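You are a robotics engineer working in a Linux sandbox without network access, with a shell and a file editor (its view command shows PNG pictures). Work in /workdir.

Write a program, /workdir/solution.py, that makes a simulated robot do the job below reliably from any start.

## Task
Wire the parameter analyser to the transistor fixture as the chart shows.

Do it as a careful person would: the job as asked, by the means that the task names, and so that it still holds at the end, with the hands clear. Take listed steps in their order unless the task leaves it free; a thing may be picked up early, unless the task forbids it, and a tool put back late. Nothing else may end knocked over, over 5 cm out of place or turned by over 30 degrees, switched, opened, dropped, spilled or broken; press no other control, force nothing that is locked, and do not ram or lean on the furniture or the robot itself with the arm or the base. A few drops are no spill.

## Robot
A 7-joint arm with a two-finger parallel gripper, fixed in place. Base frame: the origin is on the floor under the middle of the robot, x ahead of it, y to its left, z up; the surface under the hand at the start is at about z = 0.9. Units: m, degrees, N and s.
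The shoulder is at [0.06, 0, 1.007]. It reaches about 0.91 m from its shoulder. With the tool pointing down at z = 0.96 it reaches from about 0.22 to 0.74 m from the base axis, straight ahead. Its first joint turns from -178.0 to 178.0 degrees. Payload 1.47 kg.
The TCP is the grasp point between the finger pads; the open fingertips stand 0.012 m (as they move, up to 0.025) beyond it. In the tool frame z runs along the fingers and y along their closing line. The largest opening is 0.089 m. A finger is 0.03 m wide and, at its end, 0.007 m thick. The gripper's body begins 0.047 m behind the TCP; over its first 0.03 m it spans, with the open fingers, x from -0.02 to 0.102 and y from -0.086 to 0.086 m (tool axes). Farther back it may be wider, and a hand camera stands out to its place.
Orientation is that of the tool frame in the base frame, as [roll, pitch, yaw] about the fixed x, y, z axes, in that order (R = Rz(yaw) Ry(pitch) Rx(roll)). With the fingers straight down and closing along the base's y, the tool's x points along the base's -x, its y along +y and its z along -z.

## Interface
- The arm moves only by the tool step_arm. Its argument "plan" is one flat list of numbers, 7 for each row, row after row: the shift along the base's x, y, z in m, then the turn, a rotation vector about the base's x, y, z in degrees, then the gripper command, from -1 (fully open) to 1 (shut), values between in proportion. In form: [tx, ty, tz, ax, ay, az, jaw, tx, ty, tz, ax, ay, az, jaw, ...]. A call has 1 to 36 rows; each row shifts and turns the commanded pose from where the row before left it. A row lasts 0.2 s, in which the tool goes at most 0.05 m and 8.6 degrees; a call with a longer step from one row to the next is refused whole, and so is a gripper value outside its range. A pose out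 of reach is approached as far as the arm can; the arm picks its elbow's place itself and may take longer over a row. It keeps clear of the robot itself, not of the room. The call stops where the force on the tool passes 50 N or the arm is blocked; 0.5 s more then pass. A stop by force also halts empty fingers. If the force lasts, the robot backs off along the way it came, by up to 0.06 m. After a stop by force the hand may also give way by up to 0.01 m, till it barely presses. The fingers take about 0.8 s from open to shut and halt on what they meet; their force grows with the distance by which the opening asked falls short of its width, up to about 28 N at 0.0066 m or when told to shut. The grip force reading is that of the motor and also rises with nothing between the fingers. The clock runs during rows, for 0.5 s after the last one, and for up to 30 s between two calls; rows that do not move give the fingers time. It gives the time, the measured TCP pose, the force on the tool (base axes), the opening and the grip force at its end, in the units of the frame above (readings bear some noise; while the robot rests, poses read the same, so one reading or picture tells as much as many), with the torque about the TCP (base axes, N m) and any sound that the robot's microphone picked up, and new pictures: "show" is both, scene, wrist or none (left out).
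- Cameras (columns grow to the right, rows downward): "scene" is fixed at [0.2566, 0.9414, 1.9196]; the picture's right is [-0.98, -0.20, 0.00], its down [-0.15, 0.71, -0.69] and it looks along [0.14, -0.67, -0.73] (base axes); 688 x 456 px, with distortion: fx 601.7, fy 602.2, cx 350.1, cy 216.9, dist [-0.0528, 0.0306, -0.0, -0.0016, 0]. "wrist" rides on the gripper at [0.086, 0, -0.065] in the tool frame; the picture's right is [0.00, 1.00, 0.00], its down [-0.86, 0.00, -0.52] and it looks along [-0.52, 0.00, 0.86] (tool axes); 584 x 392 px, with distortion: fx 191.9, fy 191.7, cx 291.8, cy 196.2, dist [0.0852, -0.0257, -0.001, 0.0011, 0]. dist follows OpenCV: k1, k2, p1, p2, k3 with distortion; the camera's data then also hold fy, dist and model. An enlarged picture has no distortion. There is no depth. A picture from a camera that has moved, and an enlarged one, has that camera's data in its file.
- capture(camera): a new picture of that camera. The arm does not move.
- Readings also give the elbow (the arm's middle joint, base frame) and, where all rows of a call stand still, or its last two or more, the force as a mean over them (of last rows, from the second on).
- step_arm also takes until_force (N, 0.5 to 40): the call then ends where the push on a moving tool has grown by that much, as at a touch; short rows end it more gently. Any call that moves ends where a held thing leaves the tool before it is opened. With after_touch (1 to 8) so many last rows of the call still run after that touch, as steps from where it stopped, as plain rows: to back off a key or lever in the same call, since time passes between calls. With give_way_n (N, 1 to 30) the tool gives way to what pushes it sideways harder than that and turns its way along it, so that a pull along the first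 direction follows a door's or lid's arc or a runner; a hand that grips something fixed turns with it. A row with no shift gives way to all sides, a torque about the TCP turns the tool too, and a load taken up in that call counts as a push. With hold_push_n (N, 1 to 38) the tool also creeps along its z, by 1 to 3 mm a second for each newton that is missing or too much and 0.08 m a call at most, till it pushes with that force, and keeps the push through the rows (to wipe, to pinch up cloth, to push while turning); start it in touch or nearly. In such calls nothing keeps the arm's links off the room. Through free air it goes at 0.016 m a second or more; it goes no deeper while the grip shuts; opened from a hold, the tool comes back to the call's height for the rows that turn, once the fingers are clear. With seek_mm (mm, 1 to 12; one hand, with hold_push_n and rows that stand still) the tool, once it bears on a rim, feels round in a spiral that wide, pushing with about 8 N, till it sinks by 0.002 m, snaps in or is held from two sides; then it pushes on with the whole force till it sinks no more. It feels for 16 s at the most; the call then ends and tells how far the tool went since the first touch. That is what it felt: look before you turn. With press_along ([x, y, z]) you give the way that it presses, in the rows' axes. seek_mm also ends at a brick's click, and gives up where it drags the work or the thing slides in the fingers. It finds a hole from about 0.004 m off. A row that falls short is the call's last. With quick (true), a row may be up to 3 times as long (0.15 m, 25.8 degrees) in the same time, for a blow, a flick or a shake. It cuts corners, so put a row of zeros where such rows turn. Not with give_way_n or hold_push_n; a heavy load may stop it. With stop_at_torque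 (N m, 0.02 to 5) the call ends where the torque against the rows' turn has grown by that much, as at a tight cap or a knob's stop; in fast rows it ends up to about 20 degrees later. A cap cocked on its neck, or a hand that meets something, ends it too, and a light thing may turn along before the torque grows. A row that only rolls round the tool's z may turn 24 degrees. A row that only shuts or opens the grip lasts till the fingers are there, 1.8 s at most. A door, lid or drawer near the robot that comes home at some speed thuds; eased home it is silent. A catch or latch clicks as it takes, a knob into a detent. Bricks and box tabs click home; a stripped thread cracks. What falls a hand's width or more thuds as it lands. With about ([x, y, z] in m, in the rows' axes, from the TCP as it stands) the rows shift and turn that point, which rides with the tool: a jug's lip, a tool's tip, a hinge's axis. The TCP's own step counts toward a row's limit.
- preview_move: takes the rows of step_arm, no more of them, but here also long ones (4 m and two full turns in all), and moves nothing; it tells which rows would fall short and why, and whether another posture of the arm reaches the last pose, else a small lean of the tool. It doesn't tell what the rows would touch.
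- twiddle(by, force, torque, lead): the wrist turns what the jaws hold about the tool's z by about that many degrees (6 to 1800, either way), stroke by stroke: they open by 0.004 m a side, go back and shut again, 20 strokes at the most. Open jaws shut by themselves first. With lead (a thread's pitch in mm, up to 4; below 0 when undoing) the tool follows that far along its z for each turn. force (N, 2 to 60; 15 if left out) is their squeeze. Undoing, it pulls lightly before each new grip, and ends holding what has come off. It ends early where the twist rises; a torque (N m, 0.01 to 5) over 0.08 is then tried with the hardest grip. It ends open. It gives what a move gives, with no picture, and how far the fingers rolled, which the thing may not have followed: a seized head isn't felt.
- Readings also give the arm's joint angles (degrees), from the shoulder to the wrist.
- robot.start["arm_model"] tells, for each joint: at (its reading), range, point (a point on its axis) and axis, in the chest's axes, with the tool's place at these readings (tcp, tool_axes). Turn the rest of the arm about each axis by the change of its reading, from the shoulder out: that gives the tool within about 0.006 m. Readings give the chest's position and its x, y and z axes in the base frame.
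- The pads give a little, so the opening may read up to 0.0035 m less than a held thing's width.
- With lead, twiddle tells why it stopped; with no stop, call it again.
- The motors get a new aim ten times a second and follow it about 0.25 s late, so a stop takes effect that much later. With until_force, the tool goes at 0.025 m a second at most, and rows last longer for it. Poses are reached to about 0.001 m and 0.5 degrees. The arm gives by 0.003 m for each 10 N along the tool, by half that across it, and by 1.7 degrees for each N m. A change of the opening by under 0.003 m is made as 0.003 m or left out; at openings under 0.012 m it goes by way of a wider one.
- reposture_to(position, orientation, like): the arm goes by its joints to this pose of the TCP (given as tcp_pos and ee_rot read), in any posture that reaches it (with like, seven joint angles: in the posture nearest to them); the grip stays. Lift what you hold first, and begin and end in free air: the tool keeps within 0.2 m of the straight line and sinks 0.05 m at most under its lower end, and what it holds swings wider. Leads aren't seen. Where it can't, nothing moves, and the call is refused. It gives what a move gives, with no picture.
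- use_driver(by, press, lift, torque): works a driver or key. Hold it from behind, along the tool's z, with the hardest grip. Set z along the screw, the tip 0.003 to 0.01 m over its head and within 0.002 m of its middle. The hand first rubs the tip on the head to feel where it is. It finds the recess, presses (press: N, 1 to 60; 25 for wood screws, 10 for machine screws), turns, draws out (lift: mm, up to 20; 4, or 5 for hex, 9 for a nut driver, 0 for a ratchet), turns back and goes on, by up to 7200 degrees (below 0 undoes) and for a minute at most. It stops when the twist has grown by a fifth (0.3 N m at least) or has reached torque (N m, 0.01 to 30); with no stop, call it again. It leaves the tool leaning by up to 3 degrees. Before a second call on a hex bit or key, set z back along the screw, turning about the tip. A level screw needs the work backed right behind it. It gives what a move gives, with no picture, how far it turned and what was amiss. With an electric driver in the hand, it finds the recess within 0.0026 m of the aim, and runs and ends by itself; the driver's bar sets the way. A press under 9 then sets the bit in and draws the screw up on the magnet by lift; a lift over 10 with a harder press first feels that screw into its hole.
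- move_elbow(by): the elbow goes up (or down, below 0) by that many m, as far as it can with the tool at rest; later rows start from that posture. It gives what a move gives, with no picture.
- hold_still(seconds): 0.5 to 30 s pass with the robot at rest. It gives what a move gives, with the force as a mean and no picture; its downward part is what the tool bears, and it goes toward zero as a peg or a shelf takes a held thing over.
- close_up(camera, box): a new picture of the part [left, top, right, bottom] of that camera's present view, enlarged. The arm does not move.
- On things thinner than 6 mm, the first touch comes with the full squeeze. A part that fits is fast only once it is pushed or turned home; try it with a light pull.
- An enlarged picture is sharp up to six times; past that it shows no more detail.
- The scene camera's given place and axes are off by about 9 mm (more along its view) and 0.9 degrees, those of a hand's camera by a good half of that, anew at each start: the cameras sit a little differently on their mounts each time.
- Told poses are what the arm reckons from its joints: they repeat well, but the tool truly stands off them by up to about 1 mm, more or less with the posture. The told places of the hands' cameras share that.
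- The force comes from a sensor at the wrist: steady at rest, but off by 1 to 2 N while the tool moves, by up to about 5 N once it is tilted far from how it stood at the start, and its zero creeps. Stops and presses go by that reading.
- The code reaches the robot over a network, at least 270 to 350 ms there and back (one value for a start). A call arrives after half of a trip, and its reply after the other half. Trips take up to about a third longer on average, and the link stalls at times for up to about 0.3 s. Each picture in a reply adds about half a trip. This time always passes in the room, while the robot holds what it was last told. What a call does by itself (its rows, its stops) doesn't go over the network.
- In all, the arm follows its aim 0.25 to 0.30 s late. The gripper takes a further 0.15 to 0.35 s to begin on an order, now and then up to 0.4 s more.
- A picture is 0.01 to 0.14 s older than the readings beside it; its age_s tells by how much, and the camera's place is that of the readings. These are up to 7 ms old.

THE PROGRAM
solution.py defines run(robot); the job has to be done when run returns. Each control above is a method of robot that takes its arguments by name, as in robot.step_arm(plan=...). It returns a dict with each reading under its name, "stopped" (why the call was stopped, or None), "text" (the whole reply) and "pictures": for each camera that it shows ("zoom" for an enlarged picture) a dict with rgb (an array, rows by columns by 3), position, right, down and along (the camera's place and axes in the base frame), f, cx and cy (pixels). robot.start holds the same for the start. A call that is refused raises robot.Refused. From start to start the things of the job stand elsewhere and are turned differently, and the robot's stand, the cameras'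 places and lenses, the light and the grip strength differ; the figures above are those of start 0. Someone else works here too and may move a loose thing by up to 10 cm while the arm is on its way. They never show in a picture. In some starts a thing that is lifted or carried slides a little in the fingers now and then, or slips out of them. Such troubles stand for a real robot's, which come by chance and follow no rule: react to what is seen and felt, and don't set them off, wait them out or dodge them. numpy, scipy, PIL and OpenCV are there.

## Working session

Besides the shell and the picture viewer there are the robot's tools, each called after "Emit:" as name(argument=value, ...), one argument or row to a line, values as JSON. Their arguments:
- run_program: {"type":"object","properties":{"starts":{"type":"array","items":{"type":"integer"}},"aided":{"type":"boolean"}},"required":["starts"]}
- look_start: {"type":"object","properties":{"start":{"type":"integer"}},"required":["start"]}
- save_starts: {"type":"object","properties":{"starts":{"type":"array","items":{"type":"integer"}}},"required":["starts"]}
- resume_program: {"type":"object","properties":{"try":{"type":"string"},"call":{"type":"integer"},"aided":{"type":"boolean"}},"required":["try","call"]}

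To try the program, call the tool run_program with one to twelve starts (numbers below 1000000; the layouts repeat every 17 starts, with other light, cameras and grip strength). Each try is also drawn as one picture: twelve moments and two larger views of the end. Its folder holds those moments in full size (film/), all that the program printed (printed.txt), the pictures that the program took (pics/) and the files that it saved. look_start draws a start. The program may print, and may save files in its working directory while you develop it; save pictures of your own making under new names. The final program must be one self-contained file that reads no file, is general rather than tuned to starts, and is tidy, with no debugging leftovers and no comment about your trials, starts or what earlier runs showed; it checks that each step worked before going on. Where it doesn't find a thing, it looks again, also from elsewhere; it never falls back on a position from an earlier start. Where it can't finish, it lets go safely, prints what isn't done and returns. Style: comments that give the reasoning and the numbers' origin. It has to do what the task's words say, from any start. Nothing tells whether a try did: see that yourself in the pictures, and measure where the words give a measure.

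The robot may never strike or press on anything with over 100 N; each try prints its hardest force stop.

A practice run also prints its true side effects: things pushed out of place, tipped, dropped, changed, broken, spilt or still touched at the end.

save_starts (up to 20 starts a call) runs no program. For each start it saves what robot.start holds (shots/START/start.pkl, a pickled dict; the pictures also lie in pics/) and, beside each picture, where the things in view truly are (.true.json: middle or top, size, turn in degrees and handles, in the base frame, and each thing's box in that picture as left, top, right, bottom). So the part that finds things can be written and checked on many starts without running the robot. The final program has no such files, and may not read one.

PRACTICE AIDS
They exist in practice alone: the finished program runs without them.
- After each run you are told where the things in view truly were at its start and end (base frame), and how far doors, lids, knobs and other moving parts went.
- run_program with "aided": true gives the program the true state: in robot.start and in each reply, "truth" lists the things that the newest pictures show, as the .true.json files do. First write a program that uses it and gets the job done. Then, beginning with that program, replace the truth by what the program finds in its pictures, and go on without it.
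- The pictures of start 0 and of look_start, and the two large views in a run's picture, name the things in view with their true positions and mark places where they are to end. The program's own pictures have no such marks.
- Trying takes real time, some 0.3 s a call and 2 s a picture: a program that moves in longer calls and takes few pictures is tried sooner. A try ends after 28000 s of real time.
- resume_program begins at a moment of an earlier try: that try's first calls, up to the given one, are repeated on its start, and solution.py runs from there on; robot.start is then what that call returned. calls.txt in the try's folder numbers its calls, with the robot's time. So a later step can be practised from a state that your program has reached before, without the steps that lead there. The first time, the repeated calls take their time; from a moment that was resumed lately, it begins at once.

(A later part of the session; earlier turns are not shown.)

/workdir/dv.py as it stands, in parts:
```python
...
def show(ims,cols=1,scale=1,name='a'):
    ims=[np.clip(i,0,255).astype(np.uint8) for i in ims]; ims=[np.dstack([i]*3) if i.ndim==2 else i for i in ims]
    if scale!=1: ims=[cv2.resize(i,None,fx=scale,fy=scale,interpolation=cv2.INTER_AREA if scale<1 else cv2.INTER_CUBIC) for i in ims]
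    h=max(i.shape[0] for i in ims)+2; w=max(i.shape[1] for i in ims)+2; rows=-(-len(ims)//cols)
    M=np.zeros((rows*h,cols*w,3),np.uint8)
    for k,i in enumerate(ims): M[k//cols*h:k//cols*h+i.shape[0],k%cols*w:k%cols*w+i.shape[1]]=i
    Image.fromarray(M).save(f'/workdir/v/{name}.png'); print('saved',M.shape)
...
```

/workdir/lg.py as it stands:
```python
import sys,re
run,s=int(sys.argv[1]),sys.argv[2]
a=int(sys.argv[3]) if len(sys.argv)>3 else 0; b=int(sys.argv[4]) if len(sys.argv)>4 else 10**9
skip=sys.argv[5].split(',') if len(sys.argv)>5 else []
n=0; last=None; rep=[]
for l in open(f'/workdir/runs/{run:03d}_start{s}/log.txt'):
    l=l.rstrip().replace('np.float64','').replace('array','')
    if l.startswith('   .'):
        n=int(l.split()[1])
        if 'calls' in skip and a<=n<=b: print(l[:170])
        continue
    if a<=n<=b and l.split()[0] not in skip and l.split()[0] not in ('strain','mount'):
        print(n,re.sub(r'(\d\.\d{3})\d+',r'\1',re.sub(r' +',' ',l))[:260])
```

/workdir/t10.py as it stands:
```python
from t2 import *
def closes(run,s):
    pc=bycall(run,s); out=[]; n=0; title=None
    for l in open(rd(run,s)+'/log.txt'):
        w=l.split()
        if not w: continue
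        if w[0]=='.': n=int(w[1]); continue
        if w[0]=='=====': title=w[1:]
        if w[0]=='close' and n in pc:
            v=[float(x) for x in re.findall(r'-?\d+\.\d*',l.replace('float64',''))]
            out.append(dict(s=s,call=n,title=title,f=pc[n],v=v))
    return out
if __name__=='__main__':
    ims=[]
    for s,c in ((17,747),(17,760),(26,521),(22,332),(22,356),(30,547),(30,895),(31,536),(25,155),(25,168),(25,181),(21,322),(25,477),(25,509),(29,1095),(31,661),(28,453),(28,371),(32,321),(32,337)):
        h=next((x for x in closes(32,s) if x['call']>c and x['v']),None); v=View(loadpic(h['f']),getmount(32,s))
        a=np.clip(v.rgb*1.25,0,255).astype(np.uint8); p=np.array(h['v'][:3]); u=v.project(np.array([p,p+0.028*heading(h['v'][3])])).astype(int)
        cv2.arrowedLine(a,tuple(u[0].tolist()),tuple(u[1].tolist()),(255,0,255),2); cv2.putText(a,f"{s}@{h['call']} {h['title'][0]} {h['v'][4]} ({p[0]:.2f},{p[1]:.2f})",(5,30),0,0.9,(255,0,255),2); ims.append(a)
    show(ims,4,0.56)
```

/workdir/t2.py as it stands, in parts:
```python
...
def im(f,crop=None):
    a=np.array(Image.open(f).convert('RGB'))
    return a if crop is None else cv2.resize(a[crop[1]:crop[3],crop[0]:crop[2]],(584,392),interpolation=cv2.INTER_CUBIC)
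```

Emit:
run_program(
  starts=[34,35,36,37,38,39,40,41,42,44,47,48],
)

```text
start 34: the program ran to its end; ended at 1751 s after 884 calls; force stops 0; side effects: none; picture: runs/033_start34/film.png
truly, at the start (base frame, m): red lead middle [0.335, -0.083, 0.902]; red plug middle [0.328, 0.249, 0.906], turned 1.0 degrees; red plug middle [0.341, -0.415, 0.906], turned -179.0 degrees; orange lead middle [0.477, -0.117, 0.902]; orange plug middle [0.453, 0.214, 0.906], turned 4.0 degrees; orange plug middle [0.498, -0.448, 0.906], turned -176.0 degrees; blue lead middle [0.288, -0.068, 0.902]; blue plug middle [0.29, 0.265, 0.906], turned -1.0 degrees; blue plug middle [0.283, -0.399, 0.906], turned 179.0 degrees; green lead middle [0.396, 0.073, 0.903]; green plug middle [0.355, 0.392, 0.906], turned -11.0 degrees; green plug middle [0.422, -0.252, 0.906], turned -174.0 degrees; yellow lead middle [0.56, 0.053, 0.903]; yellow plug middle [0.582, 0.384, 0.906], turned -3.0 degrees; yellow plug middle [0.546, -0.276, 0.906], turned -178.0 degrees; black lead middle [0.384, -0.002, 0.902]
truly, at the end (base frame, m): red lead middle [0.566, 0.044, 0.975]; red plug middle [0.615, 0.24, 0.983], turned 72.0 degrees; red plug middle [0.631, -0.174, 0.968], turned 123.0 degrees; orange lead middle [0.578, 0.005, 0.968]; orange plug middle [0.617, 0.202, 0.983], turned -22.0 degrees; orange plug middle [0.614, -0.1, 0.971], turned 122.0 degrees; blue lead middle [0.572, -0.052, 0.958]; blue plug middle [0.618, 0.164, 0.984], turned 63.0 degrees; blue plug middle [0.64, -0.211, 0.968], turned 128.0 degrees; green lead middle [0.546, -0.021, 0.959]; green plug middle [0.62, 0.126, 0.984], turned 67.0 degrees; green plug middle [0.622, -0.137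, 0.968], turned 126.0 degrees; yellow lead middle [0.55, 0.034, 0.903]; yellow plug middle [0.53, 0.358, 0.906], turned 3.0 degrees; yellow plug middle [0.595, -0.288, 0.907], turned -149.0 degrees; black lead middle [0.577, -0.144, 0.972]
CAP

start 35: the program ran to its end; ended at 1273 s after 619 calls; force stops 0; side effects: none; picture: runs/033_start35/film.png
truly, at the start (base frame, m): red lead middle [0.335, -0.086, 0.902]; red plug middle [0.334, 0.246, 0.906], turned 0.0 degrees; red plug middle [0.335, -0.418, 0.906], turned -180.0 degrees; orange lead middle [0.545, 0.034, 0.902]; orange plug middle [0.536, 0.366, 0.906], turned 1.0 degrees; orange plug middle [0.55, -0.298, 0.906], turned -179.0 degrees; blue lead middle [0.289, 0.002, 0.902]; blue plug middle [0.299, 0.334, 0.906], turned -2.0 degrees; blue plug middle [0.276, -0.33, 0.906], turned 178.0 degrees; green lead middle [0.382, 0.056, 0.903]; green plug middle [0.396, 0.386, 0.906], turned -4.0 degrees; green plug middle [0.358, -0.274, 0.906], turned 174.0 degrees; yellow lead middle [0.523, -0.065, 0.902]; yellow plug middle [0.524, 0.267, 0.906], turned 0.0 degrees; yellow plug middle [0.524, -0.397, 0.906], turned -180.0 degrees; black lead middle [0.402, -0.087, 0.902]
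truly, at the end (base frame, m): red lead middle [0.571, 0.044, 0.968]; red plug middle [0.625, 0.244, 0.983], turned 68.0 degrees; red plug middle [0.625, -0.172, 0.968], turned 111.0 degrees; orange lead middle [0.596, 0.039, 0.958]; orange plug middle [0.625, 0.206, 0.984], turned 60.0 degrees; orange plug middle [0.625, -0.096, 0.968], turned 109.0 degrees; blue lead middle [0.562, -0.031, 0.97]; blue plug middle [0.625, 0.168, 0.983], turned 69.0 degrees; blue plug middle [0.625, -0.21, 0.968], turned 110.0 degrees; green lead middle [0.57, -0.017, 0.966]; green plug middle [0.625, 0.13, 0.983], turned 67.0 degrees; green plug middle [0.625, -0.134, 0.968], turned -156.0 degrees; yellow lead middle [0.601, -0.101, 0.964]; yellow plug middle [0.625, 0.092, 0.983], turned 66.0 degrees; yellow plug middle [0.625, -0.286, 0.968], turned 114.0 degrees; black lead middle [0.565, -0.132, 0.957]
All seven leads are wired as the chart shows.

start 36: the program ran to its end; ended at 1619 s after 767 calls; force stops 0; side effects: none; picture: runs/033_start36/film.png
truly, at the start (base frame, m): red lead middle [0.384, 0.093, 0.902]; red plug middle [0.388, 0.425, 0.906], turned -1.0 degrees; red plug middle [0.381, -0.239, 0.906], turned 179.0 degrees; orange lead middle [0.502, 0.058, 0.902]; orange plug middle [0.496, 0.39, 0.906], turned 1.0 degrees; orange plug middle [0.506, -0.274, 0.906], turned -179.0 degrees; blue lead middle [0.338, -0.003, 0.902]; blue plug middle [0.336, 0.329, 0.906], turned 0.0 degrees; blue plug middle [0.337, -0.335, 0.906], turned -180.0 degrees; green lead middle [0.428, 0.169, 0.903]; green plug middle [0.39, 0.499, 0.906], turned 7.0 degrees; green plug middle [0.487, -0.157, 0.907], turned -163.0 degrees; yellow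 lead middle [0.595, 0.023, 0.903]; yellow plug middle [0.581, 0.354, 0.906], turned 3.0 degrees; yellow plug middle [0.602, -0.309, 0.906], turned -179.0 degrees; black lead middle [0.448, 0.053, 0.902]
truly, at the end (base frame, m): red lead middle [0.622, 0.153, 0.969]; red plug middle [0.675, 0.344, 0.983], turned 68.0 degrees; red plug middle [0.67, -0.062, 0.968], turned 108.0 degrees; orange lead middle [0.63, 0.187, 0.974]; orange plug middle [0.675, 0.307, 0.983], turned 63.0 degrees; orange plug middle [0.673, 0.014, 0.968], turned 110.0 degrees; blue lead middle [0.606, 0.09, 0.967]; blue plug middle [0.675, 0.268, 0.983], turned 69.0 degrees; blue plug middle [0.668, -0.1, 0.968], turned 109.0 degrees; green lead middle [0.595, 0.093, 0.956]; green plug middle [0.675, 0.23, 0.984], turned 62.0 degrees; green plug middle [0.671, -0.024, 0.968], turned 111.0 degrees; yellow lead middle [0.638, 0.001, 0.963]; yellow plug middle [0.675, 0.192, 0.983], turned 68.0 degrees; yellow plug middle [0.664, -0.176, 0.969], turned 114.0 degrees; black lead middle [0.603, -0.03, 0.953]
All seven leads are wired as the chart shows.

start 37: the program ran to its end; ended at 1753 s after 836 calls; force stops 0; side effects: none; picture: runs/033_start37/film.png
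truly, at the start (base frame, m): red lead middle [0.386, -0.027, 0.902]; red plug middle [0.376, 0.305, 0.906], turned 2.0 degrees; red plug middle [0.396, -0.359, 0.906], turned -178.0 degrees; orange lead middle [0.571, 0.04, 0.902]; orange plug middle [0.624, 0.366, 0.906], turned -8.0 degrees; orange plug middle [0.507, -0.284, 0.906], turned 170.0 degrees; blue lead middle [0.344, -0.002, 0.902]; blue plug middle [0.345, 0.33, 0.906], turned 0.0 degrees; blue plug middle [0.339, -0.333, 0.906], turned 180.0 degrees; green lead middle [0.46, -0.006, 0.903]; green plug middle [0.46, 0.324, 0.906], turned 0.0 degrees; green plug middle [0.457, -0.332, 0.906], turned -168.0 degrees; yellow lead middle [0.586, -0.061, 0.903]; yellow plug middle [0.587, 0.27, 0.907], turned 4.0 degrees; yellow plug middle [0.581, -0.392, 0.906], turned 179.0 degrees; black lead middle [0.454, -0.121, 0.902]
truly, at the end (base frame, m): red lead middle [0.619, 0.049, 0.969]; red plug middle [0.675, 0.244, 0.983], turned 70.0 degrees; red plug middle [0.67, -0.169, 0.969], turned 113.0 degrees; orange lead middle [0.613, 0.079, 0.963]; orange plug middle [0.675, 0.206, 0.983], turned 62.0 degrees; orange plug middle [0.671, -0.093, 0.969], turned 118.0 degrees; blue lead middle [0.617, -0.028, 0.968]; blue plug middle [0.675, 0.168, 0.984], turned 70.0 degrees; blue plug middle [0.67, -0.207, 0.968], turned 109.0 degrees; green lead middle [0.605, 0.025, 0.958]; green plug middle [0.675, 0.13, 0.983], turned 64.0 degrees; green plug middle [0.671, -0.131, 0.968], turned 115.0 degrees; yellow lead middle [0.643, -0.103, 0.963]; yellow plug middle [0.675, 0.092, 0.983], turned 66.0 degrees; yellow plug middle [0.669, -0.283, 0.968], turned 114.0 degrees; black lead middle [0.545, -0.131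, 0.941]
CAP

start 38: the program ran to its end; ended at 1750 s after 881 calls; force stops 0; side effects: iv black lead is still touched; picture: runs/033_start38/film.png
truly, at the start (base frame, m): red lead middle [0.411, 0.132, 0.902]; red plug middle [0.429, 0.464, 0.906], turned -1.0 degrees; red plug middle [0.391, -0.199, 0.906], turned 178.0 degrees; orange lead middle [0.546, 0.149, 0.903]; orange plug middle [0.573, 0.478, 0.906], turned -6.0 degrees; orange plug middle [0.503, -0.178, 0.906], turned 173.0 degrees; blue lead middle [0.344, 0.029, 0.902]; blue plug middle [0.322, 0.357, 0.906], turned 5.0 degrees; blue plug middle [0.372, -0.294, 0.906], turned 170.0 degrees; green lead middle [0.528, -0.016, 0.902]; green plug middle [0.522, 0.315, 0.906], turned 1.0 degrees; green plug middle [0.534, -0.348, 0.906], turned -179.0 degrees; yellow lead middle [0.598, 0.155, 0.902]; yellow plug middle [0.632, 0.485, 0.906], turned -5.0 degrees; yellow plug middle [0.57, -0.175, 0.906], turned 174.0 degrees; black lead middle [0.374, 0.042, 0.903]
truly, at the end (base frame, m): red lead middle [0.618, 0.138, 0.967]; red plug middle [0.671, 0.342, 0.983], turned 68.0 degrees; orange lead middle [0.607, 0.18, 0.961]; orange plug middle [0.671, 0.304, 0.983], turned 67.0 degrees; orange plug middle [0.668, -0.004, 0.969], turned 119.0 degrees; blue lead middle [0.624, 0.094, 0.974]; blue plug middle [0.672, 0.266, 0.983], turned 71.0 degrees; green lead middle [0.597, 0.076, 0.962]; green plug middle [0.673, 0.228, 0.983], turned 159.0 degrees; green plug middle [0.669, -0.042, 0.969], turned 117.0 degrees; yellow lead middle [0.604, 0.15, 0.904]; yellow plug middle [0.603, 0.478, 0.906], turned 0.0 degrees; black lead middle [0.607, -0.038, 0.965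]; black plug middle [0.674, 0.152, 0.983], turned 69.0 degrees; white lead middle [0.665, -0.001, 0.962]; white plug middle [0.675, 0.114, 0.983], turned 73.0 degrees
CAP

start 39: the program ran to its end; ended at 1751 s after 858 calls; force stops 0; side effects: iv black lead a is still touched; picture: runs/033_start39/film.png
truly, at the start (base frame, m): red lead middle [0.329, 0.01, 0.903]; red plug middle [0.327, 0.339, 0.906], turned 3.0 degrees; red plug middle [0.323, -0.317, 0.906], turned 179.0 degrees; orange lead middle [0.384, 0.127, 0.903]; orange plug middle [0.318, 0.452, 0.906], turned 11.0 degrees; orange plug middle [0.445, -0.198, 0.906], turned -168.0 degrees; blue lead middle [0.335, 0.111, 0.903]; blue plug middle [0.386, 0.438, 0.906], turned -8.0 degrees; blue plug middle [0.292, -0.218, 0.906], turned 172.0 degrees; green lead middle [0.423, -0.053, 0.902]; green plug middle [0.424, 0.279, 0.906], turned -1.0 degrees; green plug middle [0.422, -0.385, 0.906], turned 180.0 degrees; yellow lead middle [0.522, -0.043, 0.904]; yellow plug middle [0.525, 0.287, 0.906], turned -11.0 degrees; yellow plug middle [0.535, -0.375, 0.906], turned -179.0 degrees; black lead middle [0.384, 0.103, 0.903]
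truly, at the end (base frame, m): red lead middle [0.329, 0.01, 0.903]; red plug middle [0.327, 0.339, 0.906], turned 3.0 degrees; red plug middle [0.323, -0.318, 0.906], turned 178.0 degrees; orange lead middle [0.412, 0.144, 0.903]; orange plug middle [0.318, 0.453, 0.906], turned 11.0 degrees; orange plug middle [0.447, -0.163, 0.906], turned 163.0 degrees; blue lead middle [0.339, 0.112, 0.903]; blue plug middle [0.38, 0.441, 0.906], turned -3.0 degrees; blue plug middle [0.292, -0.217, 0.906], turned 172.0 degrees; green lead middle [0.556, 0.061, 0.963]; green plug middle [0.625, 0.18, 0.984], turned 66.0 degrees; green plug middle [0.621, -0.09, 0.968], turned 115.0 degrees; yellow lead middle [0.6, -0.058, 0.985]; yellow plug middle [0.625, 0.142, 0.983], turned 64.0 degrees; yellow plug middle [0.63, -0.241, 0.969], turned 118.0 degrees; black lead middle [0.466, 0.165, 0.938]
CAP

start 40: the program ran to its end; ended at 1759 s after 842 calls; force stops 0; side effects: none; picture: runs/033_start40/film.png
truly, at the start (base frame, m): red lead middle [0.23, 0.327, 0.902]; red plug middle [-0.004, 0.563, 0.906], turned 45.0 degrees; red plug middle [0.463, 0.092, 0.906], turned -135.0 degrees; orange lead middle [0.393, 0.333, 0.902]; orange plug middle [0.158, 0.568, 0.906], turned 52.0 degrees; orange plug middle [0.625, 0.096, 0.906], turned -134.0 degrees; blue lead middle [0.236, 0.242, 0.902]; blue plug middle [0.01, 0.485, 0.906], turned 43.0 degrees; blue plug middle [0.46, -0.003, 0.906], turned -137.0 degrees; green lead middle [0.313, 0.37, 0.903]; green plug middle [0.08, 0.606, 0.907], turned 47.0 degrees; green plug middle [0.539, 0.127, 0.906], turned -137.0 degrees; yellow lead middle [0.4, 0.417, 0.902]; yellow plug middle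 [0.168, 0.655, 0.906], turned 44.0 degrees; yellow plug middle [0.634, 0.181, 0.906], turned -136.0 degrees; black lead middle [0.244, 0.414, 0.902]
truly, at the end (base frame, m): red lead middle [0.231, 0.328, 0.902]; red plug middle [-0.001, 0.565, 0.906], turned 50.0 degrees; red plug middle [0.463, 0.092, 0.906], turned -135.0 degrees; orange lead middle [0.37, 0.505, 0.957]; orange plug middle [0.296, 0.658, 0.983], turned 112.0 degrees; orange plug middle [0.507, 0.429, 0.969], turned 156.0 degrees; blue lead middle [0.236, 0.242, 0.902]; blue plug middle [0.01, 0.485, 0.906], turned 43.0 degrees; blue plug middle [0.46, -0.003, 0.906], turned -137.0 degrees; green lead middle [0.387, 0.482, 0.971]; green plug middle [0.35, 0.605, 0.983], turned 113.0 degrees; green plug middle [0.533, 0.402, 0.969], turned 154.0 degrees; yellow lead middle [0.492, 0.416, 0.965]; yellow plug middle [0.377, 0.578, 0.983], turned 114.0 degrees; yellow plug middle [0.64, 0.293, 0.968], turned 158.0 degrees; black lead middle [0.164, 0.557, 0.942]
CAP

start 41: the program ran to its end; ended at 1672 s after 803 calls; force stops 0; side effects: none; picture: runs/033_start41/film.png
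truly, at the start (base frame, m): red lead middle [0.401, -0.018, 0.902]; red plug middle [0.408, 0.314, 0.906], turned -1.0 degrees; red plug middle [0.395, -0.35, 0.906], turned 179.0 degrees; orange lead middle [0.476, -0.001, 0.905]; orange plug middle [0.494, 0.32, 0.906], turned -23.0 degrees; orange plug middle [0.462, -0.327, 0.906], turned -179.0 degrees; blue lead middle [0.354, 0.055, 0.903]; blue plug middle [0.364, 0.386, 0.909], turned 6.0 degrees; blue plug middle [0.341, -0.276, 0.906], turned 178.0 degrees; green lead middle [0.495, 0.104, 0.903]; green plug middle [0.512, 0.433, 0.906], turned 1.0 degrees; green plug middle [0.488, -0.226, 0.906], turned -179.0 degrees; yellow lead middle [0.58, 0.066, 0.902]; yellow plug middle [0.576, 0.398, 0.906], turned 1.0 degrees; yellow plug middle [0.587, -0.266, 0.906], turned -179.0 degrees; black lead middle [0.354, 0.128, 0.903]
truly, at the end (base frame, m): red lead middle [0.606, 0.135, 0.971]; red plug middle [0.675, 0.344, 0.983], turned 67.0 degrees; red plug middle [0.671, -0.08, 0.968], turned 116.0 degrees; orange lead middle [0.595, 0.131, 0.959]; orange plug middle [0.675, 0.306, 0.983], turned 158.0 degrees; orange plug middle [0.67, -0.004, 0.968], turned 115.0 degrees; blue lead middle [0.605, 0.082, 0.971]; blue plug middle [0.675, 0.268, 0.984], turned 71.0 degrees; blue plug middle [0.672, -0.118, 0.969], turned 112.0 degrees; green lead middle [0.595, 0.095, 0.953]; green plug middle [0.675, 0.23, 0.983], turned 64.0 degrees; green plug middle [0.671, -0.042, 0.968], turned 112.0 degrees; yellow lead middle [0.647, -0.005, 0.964]; yellow plug middle [0.675, 0.192, 0.984], turned 65.0 degrees; yellow plug middle [0.673, -0.194, 0.968], turned 115.0 degrees; black lead middle [0.645,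 -0.011, 0.982]
All seven leads are wired as the chart shows.

start 42: the program ran to its end; ended at 1368 s after 657 calls; force stops 0; side effects: none; picture: runs/033_start42/film.png
truly, at the start (base frame, m): red lead middle [0.415, 0.163, 0.902]; red plug middle [0.455, 0.493, 0.906], turned -8.0 degrees; red plug middle [0.386, -0.167, 0.906], turned 173.0 degrees; orange lead middle [0.487, 0.0, 0.902]; orange plug middle [0.51, 0.317, 0.906], turned -31.0 degrees; orange plug middle [0.474, -0.328, 0.906], turned 176.0 degrees; blue lead middle [0.374, -0.015, 0.902]; blue plug middle [0.398, 0.315, 0.906], turned -4.0 degrees; blue plug middle [0.351, -0.345, 0.906], turned 177.0 degrees; green lead middle [0.495, 0.168, 0.903]; green plug middle [0.55, 0.495, 0.906], turned -8.0 degrees; green plug middle [0.452, -0.159, 0.906], turned 171.0 degrees; yellow lead middle [0.591, 0.017, 0.902]; yellow plug middle [0.588, 0.349, 0.906], turned 1.0 degrees; yellow plug middle [0.596, -0.315, 0.906], turned -179.0 degrees; black lead middle [0.343, 0.129, 0.902]
truly, at the end (base frame, m): red lead middle [0.613, 0.137, 0.966]; red plug middle [0.675, 0.344, 0.983], turned 65.0 degrees; red plug middle [0.676, -0.077, 0.968], turned 109.0 degrees; orange lead middle [0.637, 0.128, 0.956]; orange plug middle [0.675, 0.306, 0.984], turned -22.0 degrees; orange plug middle [0.681, -0.001, 0.968], turned 107.0 degrees; blue lead middle [0.612, 0.078, 0.969]; blue plug middle [0.675, 0.268, 0.983], turned 69.0 degrees; blue plug middle [0.674, -0.115, 0.968], turned 108.0 degrees; green lead middle [0.604, 0.068, 0.954]; green plug middle [0.675, 0.23, 0.983], turned 60.0 degrees; green plug middle [0.679, -0.039, 0.969], turned 108.0 degrees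; yellow lead middle [0.652, 0.0, 0.964]; yellow plug middle [0.675, 0.192, 0.983], turned 65.0 degrees; yellow plug middle [0.67, -0.191, 0.969], turned 112.0 degrees; black lead middle [0.619, -0.043, 0.969]
All seven leads are wired as the chart shows.

start 44: the program ran to its end; ended at 1752 s after 859 calls; force stops 0; side effects: iv black lead is still touched; picture: runs/033_start44/film.png
truly, at the start (base frame, m): red lead middle [0.317, 0.044, 0.903]; red plug middle [0.28, 0.374, 0.906], turned 6.0 degrees; red plug middle [0.351, -0.286, 0.906], turned -176.0 degrees; orange lead middle [0.435, -0.097, 0.902]; orange plug middle [0.441, 0.234, 0.906], turned -1.0 degrees; orange plug middle [0.425, -0.429, 0.906], turned 179.0 degrees; blue lead middle [0.331, -0.005, 0.902]; blue plug middle [0.342, 0.315, 0.906], turned 4.0 degrees; blue plug middle [0.307, -0.322, 0.906], turned -172.0 degrees; green lead middle [0.408, 0.008, 0.903]; green plug middle [0.406, 0.339, 0.906], turned 2.0 degrees; green plug middle [0.373, -0.322, 0.907], turned 168.0 degrees; yellow lead middle [0.597, -0.082, 0.902]; yellow plug middle [0.541, 0.245, 0.906], turned 10.0 degrees; yellow plug middle [0.656, -0.409, 0.907], turned -170.0 degrees; black lead middle [0.384, -0.097, 0.902]
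truly, at the end (base frame, m): red lead middle [0.426, 0.054, 0.916]; red plug middle [0.3, 0.341, 0.906], turned 32.0 degrees; red plug middle [0.365, -0.224, 0.907], turned 134.0 degrees; orange lead middle [0.56, 0.023, 0.959]; orange plug middle [0.625, 0.206, 0.983], turned 70.0 degrees; orange plug middle [0.623, -0.084, 0.969], turned 113.0 degrees; blue lead middle [0.551, -0.012, 0.949]; blue plug middle [0.625, 0.167, 0.984], turned 66.0 degrees; blue plug middle [0.628, -0.197, 0.968], turned 127.0 degrees; green lead middle [0.564, -0.02, 0.963]; green plug middle [0.625, 0.13, 0.984], turned 70.0 degrees; green plug middle [0.625, -0.122, 0.968], turned 113.0 degrees; yellow lead middle [0.575, -0.059, 0.933]; yellow plug middle [0.496, 0.23, 0.906], turned 21.0 degrees; yellow plug middle [0.632, -0.273, 0.968], turned 115.0 degrees; black lead middle [0.391, -0.097, 0.91]
CAP

start 47: the program ran to its end; ended at 1638 s after 780 calls; force stops 0; side effects: none; picture: runs/033_start47/film.png
truly, at the start (base frame, m): red lead middle [0.343, -0.062, 0.902]; red plug middle [0.332, 0.27, 0.906], turned 2.0 degrees; red plug middle [0.354, -0.394, 0.906], turned -178.0 degrees; orange lead middle [0.405, 0.095, 0.902]; orange plug middle [0.364, 0.424, 0.906], turned 7.0 degrees; orange plug middle [0.449, -0.233, 0.906], turned -178.0 degrees; blue lead middle [0.296, -0.004, 0.902]; blue plug middle [0.274, 0.327, 0.906], turned 4.0 degrees; blue plug middle [0.315, -0.335, 0.906], turned -176.0 degrees; green lead middle [0.441, 0.016, 0.904]; green plug middle [0.464, 0.338, 0.906], turned -4.0 degrees; green plug middle [0.418, -0.303, 0.906], turned -172.0 degrees; yellow lead middle [0.542, -0.031, 0.902]; yellow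 plug middle [0.537, 0.301, 0.906], turned 1.0 degrees; yellow plug middle [0.551, -0.363, 0.906], turned -179.0 degrees; black lead middle [0.457, -0.029, 0.903]
truly, at the end (base frame, m): red lead middle [0.562, 0.091, 0.962]; red plug middle [0.625, 0.294, 0.983], turned 69.0 degrees; red plug middle [0.625, -0.122, 0.969], turned 113.0 degrees; orange lead middle [0.545, 0.111, 0.955]; orange plug middle [0.625, 0.256, 0.984], turned 66.0 degrees; orange plug middle [0.625, -0.046, 0.969], turned 114.0 degrees; blue lead middle [0.574, 0.048, 0.968]; blue plug middle [0.625, 0.218, 0.984], turned 70.0 degrees; blue plug middle [0.625, -0.16, 0.968], turned 109.0 degrees; green lead middle [0.596, 0.061, 0.973]; green plug middle [0.625, 0.18, 0.984], turned 63.0 degrees; green plug middle [0.625, -0.084, 0.968], turned 113.0 degrees; yellow lead middle [0.588, -0.059, 0.958]; yellow plug middle [0.625, 0.142, 0.983], turned 70.0 degrees; yellow plug middle [0.625, -0.236, 0.969], turned 111.0 degrees; black lead middle [0.57, -0.07, 0.968]
All seven leads are wired as the chart shows.

start 48: the program ran to its end; ended at 1750 s after 857 calls; force stops 0; side effects: none; picture: runs/033_start48/film.png
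truly, at the start (base frame, m): red lead middle [0.38, 0.039, 0.902]; red plug middle [0.384, 0.371, 0.906], turned -1.0 degrees; red plug middle [0.376, -0.293, 0.906], turned 179.0 degrees; orange lead middle [0.501, -0.05, 0.902]; orange plug middle [0.517, 0.281, 0.906], turned -4.0 degrees; orange plug middle [0.483, -0.382, 0.906], turned 177.0 degrees; blue lead middle [0.347, -0.003, 0.902]; blue plug middle [0.346, 0.329, 0.906], turned 0.0 degrees; blue plug middle [0.344, -0.335, 0.906], turned 180.0 degrees; green lead middle [0.487, 0.116, 0.902]; green plug middle [0.521, 0.447, 0.906], turned -4.0 degrees; green plug middle [0.453, -0.214, 0.906], turned 174.0 degrees; yellow lead middle [0.65, -0.013, 0.902]; yellow plug middle [0.596, 0.314, 0.906], turned 10.0 degrees; black lead middle [0.464, 0.044, 0.902]; black plug middle [0.505, 0.373, 0.906], turned -6.0 degrees
truly, at the end (base frame, m): red lead middle [0.381, 0.038, 0.902]; red plug middle [0.384, 0.371, 0.906], turned -2.0 degrees; red plug middle [0.376, -0.293, 0.906], turned 179.0 degrees; orange lead middle [0.642, 0.093, 0.964]; orange plug middle [0.675, 0.256, 0.984], turned 66.0 degrees; orange plug middle [0.67, -0.031, 0.969], turned 114.0 degrees; blue lead middle [0.616, 0.027, 0.959]; blue plug middle [0.68, -0.145, 0.969], turned 125.0 degrees; green lead middle [0.607, 0.042, 0.962]; green plug middle [0.673, -0.069, 0.968], turned 115.0 degrees; yellow lead middle [0.632, 0.007, 0.93]; yellow plug middle [0.566, 0.306, 0.906], turned 19.0 degrees; yellow plug middle [0.686, -0.221, 0.969], turned 111.0 degrees; black lead middle [0.464, 0.044, 0.902]; black plug middle [0.505, 0.373, 0.906], turned -6.0 degrees; black plug middle [0.425, -0.286, 0.906], turned 173.0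 degrees
CAP
```

```bash
cd /workdir; python3 sm.py 33 | cut -c1-800
```

```text
34 : |. | bluF3@28 Mf(0.644,-0.221,7) the fixture did not tip | slide@87 Mf(0.666,-0.230,15),111 Mf(0.609,-0.210,10),138 Mf(0.639,-0.210,13) |. | yelA4@200 reloc CAUGHT CAUGHT,219 reloc CAUGHT CAUGHT,238 reloc CAUGHT CAUGHT,257 reloc cord CAUGHT CAUGHT,281 reloc cord CAUGHT CAUGHT,305 reloc cord CAUGHT CAUGHT,329 reloc CAUGHT CAUGHT,348 reloc CAUGHT CAUGHT | yelF5@367 CAUGHT THUD@383 SLIP,385 Ma(0.619,0.127,2) reloc there is no room to pinch the ,403 reloc there is no room to pinch the ,417 reloc there is no room to pinch the ,431 reloc CAUGHT CAUGHT,450 reloc CAUGHT CAUGHT,469 reloc cord CAUGHT CAUGHT,493 reloc there is no room to pinch the  | whiA6@507 reloc,524 |. | oraF0@584 W W s |.. | greF1@699 W W |. | blaF6@766 W W | redF2@805 W W |. INSPECT 

35 : | oraF0@33 reloc,50 reloc,67 | oraA1@96 s |... | whiF4@240 s |.. | greA3@354 s | greF1@403 reloc,420 | redF2@453 W W |.. | bluF3@552 W W s INSPECT 

36 : | yelA4@33 reloc,50 |. | whiA6@152 reloc,169 | whiF4@199 reloc,216 |... | blaF6@339 reloc,356 reloc,373 reloc,390 reloc cord,412 s | greA3@459 s | greF1@507 CAUGHT the lead is caught,528 reloc,545 | redF2@578 W W | redA0@618 m | bluF3@656 W W | bluA2@696 W W s INSPECT 

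37 : | yelA4@33 reloc,50 reloc,67 s | yelF5@117 s | oraF0@167 reloc,184 |. | whiA6@249 s |. | greF1@328 W W |. | blaA5@401 s | blaF6@448 reloc,465 reloc,482 reloc,499 reloc,516 reloc,533 reloc,550 reloc,567 reloc cord |.. | bluA2@653 W W | bluF3@694 W W s INSPECT | blaF6@767 reloc,784 reloc,801 reloc,818 reloc,835 

38 : | yelA4@33 reloc CAUGHT CAUGHT,52 reloc CAUGHT CAUGHT,71 reloc CAUGHT CAUGHT,90 reloc there is no room to pinch the ,104 reloc CAUGHT CAUGHT,127 reloc CAUGHT CAUGHT,150 reloc there is no room to pinch the ,168 reloc CAUGHT CAUGHT | yelF5@191 CAUGHT THUD@211 SLIP,213 Ma(0.673,0.228,1) reloc there is no room to pinch the ,231 reloc there is no room to pinch the ,245 reloc there is no room to pinch the ,259 reloc there is no room to pinch the ,277 reloc there is no room to pinch the ,295 reloc there is no room to pinch the ,313 reloc there is no room to pinch the  | whiA6@331 reloc there is no room to pinch the ,345 reloc there is no room to pinch the ,359 reloc there is no room to pinch the ,373 reloc,390 reloc,407 |...... | redA0@635 s | blaA5@686 W W |.. | bluA2@787 W W INSPECT | blaF

39 : | whiA6@34 reloc,51 |.. | yelF5@160 Ma(0.625,0.179,-0) m m m m m m m missed,253 Ma(0.626,0.179,-0) reloc,291 Ma(0.626,0.179,-0) | greF1@344 W W m m m m m m m missed,417 reloc,434 W W | greA3@472 reloc cord,494 | blaA5@525 reloc,542 reloc,559 reloc,576 reloc cord,598 W W s | blaF6@656 reloc nohold,670 reloc cord,692 reloc,709 W W m m m m m m m missed,792 nohold,806 Ma(0.626,0.179,-0) reloc 

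40 : | yelA4@35 reloc,52 |. | whiA6@166 s | whiF4@216 W W | oraF0@255 W W | oraA1@292 reloc,309 s | greF1@359 W s | greA3@411 reloc,428 W W | blaA5@467 reloc,484 reloc,501 reloc,518 reloc,535 reloc,552 reloc cord,574 W W s | blaF6@633 Ma(0.351,0.604,45) Ma(0.351,0.604,45) there is no room to pinch the ,690 Ma(0.351,0.604,45) Ma(0.351,0.604,45) Ma(0.351,0.603,45) there is no room to pinch the ,750 Ma(0.351,0.604,45) Ma(0.351,0.604,45) Ma(0.351,0.604,45) there is no room to pinch the ,811 Ma(0.351,0.604,45) Ma(0.351,0.604,45) 

41 : | yelA4@33 reloc nohold,43 reloc,60 |....... | redF2@325 W W |. | blaA5@397 reloc,414 reloc,431 reloc,448 reloc,465 reloc,482 reloc cord,504 | blaF6@533 there is no room to pinch the ,570 reloc nohold,604 Ma(0.675,0.229,-0) reloc nohold,638 Ma(0.675,0.230,-0) reloc cord,687 | bluF3@720 W W |. INSPECT 

42 : | yelA4@33 reloc,50 reloc,67 | yelF5@108 Ma(0.676,0.230,-0) |.. | greA3@232 s | greF1@282 W W | oraF0@321 W W |. | redA0@394 s | redF2@445 W W | bluF3@484 W W |.. | blaF6@589 reloc,606 W W INSPECT 

44 : |. | bluF3@28 Mf(0.683,-0.177,4) the fixture did not tip | slide@97 Mf(0.596,-0.195,1) Mf(0.596,-0.196,1),137 Mf(0.628,-0.198,3) | bluA2@165 s | yelA4@213 reloc CAUGHT CAUGHT,232 reloc,249 reloc CAUGHT,284 reloc CAUGHT,319 CAUGHT the lead is caught,356 reloc CAUGHT,391 reloc there is no room to pinch the ,422 reloc CAUGHT | yelF5@457 s | whiA6@521 W W |. | oraF0@595 W W s |. | greF1@681 reloc cord,703 reloc,720 W W | greA3@760 reloc,777 reloc,794 | blaA5@826 reloc SLIP,841 reloc cord 

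47 : | yelA4@33 reloc,50 reloc,67 | yelF5@98 m m m m m m m missed,177 reloc,215 |.. | blaA5@343 s |..... | redF2@542 W W m m m m m m m missed,612 reloc,629 W W |. | bluF3@697 W W |. INSPECT 

48 : |. | bluF3@28 Mf(0.722,-0.144,7) Mf(0.722,-0.144,7) | slide@98 Mf(0.725,-0.147,9) Mf(0.725,-0.147,9) the fixture is stuck,137 Mf(0.650,-0.141,2) Mf(0.650,-0.141,2),170 Mf(0.680,-0.144,5) Mf(0.680,-0.144,5) |. | yelA4@235 reloc CAUGHT CAUGHT,254 reloc CAUGHT,272 reloc CAUGHT CAUGHT,295 reloc CAUGHT,317 reloc CAUGHT,343 reloc there is no room to pinch the ,361 reloc CAUGHT,383 reloc CAUGHT | yelF5@405 reloc CAUGHT,451 reloc,496 reloc there is no room to pinch the ,538 |. | whiF4@628 W W |.. | greA3@729 W W s | greF1@788 W W s | blaA5@846 reloc 
```

```bash
cd /workdir; python3 lg.py 33 38 33 72 rough,others | cut -c1-200;  python3 lg.py 33 44 213 460 rough,others,landed,width,close,measured | cut -c1-170; python3 - <<'E'
from t10 import *
ims=[]
for s,cs in ((38,(33,52)),(34,(200,219)),(44,(213,249,284)),(48,(235,254))):
    for c in cs:
        h=next((x for x in closes(33,s) if x['call']>c and x['v']),None); a=im(h['f'])*1.25; a=np.clip(a,0,255).astype(np.uint8); cv2.putText(a,f"{s}@{h['call']}",(5,30),0,0.9,(255,0,255),2); ims.append(a)
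show(ims,3,0.7)
E
```

```text
33 ===== yellow analyser 4
41 close [(([0.631, 0.484, 0.909]), (83.9), 0.94)]
41 relocate to [0.535 0.484 0.901] swing 0.0 failures 0
41 take [0.631 0.484 0.901] az 74 tilt 30 roll 0 open 0.026 crowding 16.7
43 landed 0.3
45 width 0.013
46 caught [ 1. -1.4 -0.5] [0.604 0.470 0.940]
48 caught [ 1.3 -1.6 -0.9] [0.601 0.469 0.943]
52 ===== yellow analyser 4
60 close [(([0.614, 0.481, 0.909]), (80.9), 0.94)]
60 relocate to [0.535 0.481 0.901] swing 0.0 failures 0
60 take [0.614 0.481 0.901] az 81 tilt 30 roll 0 open 0.022 crowding 20.6
62 landed 0.4
64 width 0.013
65 caught [ 1.3 -2.7 -0.6] [0.603 0.469 0.938]
67 caught [ 1.1 -1.7 -0.8] [0.598 0.467 0.941 ]
71 ===== yellow analyser 4
213 ===== yellow analyser 4
221 relocate to [0.440 0.288 0.900] swing 0.0 failures 0
221 take [0.541 0.244 0.900] az 288 tilt 50 roll 0 open 0.026 crowding 1.7
226 caught [ 1.7 -3.8 -0.5] [0.518 0.258 0.942]
228 caught [ 1.5 -4.1 -0.7] [0.522 0.260 0.942]
232 ===== yellow analyser 4
240 relocate to [ 0.496 -0.398 0.900] swing -13.499 failures 0
240 take [ 0.576 -0.396 0.900] az -62 tilt 15 roll 0 open 0.022 crowding 18.3
249 ===== yellow analyser 4
274 relocate to [0.485 0.267 0.900] swing 0.0 failures 1
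274 take [0.533 0.242 0.900] az 294 tilt 30 roll 0 open 0.026 crowding 0.8
280 caught [ 1.8 -3. -0.6] [0.510 0.246 0.948]
284 ===== yellow analyser 4
309 relocate to [0.479 0.226 0.900] swing -4.999 failures 0
309 take [0.518 0.237 0.900] az 300 tilt 30 roll 0 open 0.026 crowding 0.0
315 caught [ 2.1 -2.8 -0.8] [0.484 0.233 0.955]
319 ===== yellow analyser 4
344 take [0.497 0.229 0.900] az 94 tilt 50 roll 0 open 0.027 crowding 1.4
348 tip [12.718 0. 49.641]
349 caught [ 1.8 -1.8 -1.3] [0.501 0.207 0.963]
355 TROUBLE the plug did not go into the analyser: the lead is caught
356 ===== yellow analyser 4
381 relocate to [0.439 0.286 0.900] swing -3.499 failures 1
381 take [0.496 0.228 0.900] az 108 tilt 30 roll 0 open 0.022 crowding 0.0
387 caught [ 2.2 -2.2 -0.7] [0.497 0.219 0.948]
391 ===== yellow analyser 4
416 relocate to [0.439 0.286 0.900] swing -4.999 failures 2
421 TROUBLE there is no room to pinch the yellow cord
422 ===== yellow analyser 4
447 relocate to [0.439 0.291 0.900] swing -4.999 failures 3
447 take [0.496 0.228 0.900] az 110 tilt 30 roll 0 open 0.022 crowding 0.0
453 caught [ 1.5 -1.8 -0.4] [0.498 0.220 0.949]
457 ===== yellow fixture 5
saved (828, 1233, 3)
```

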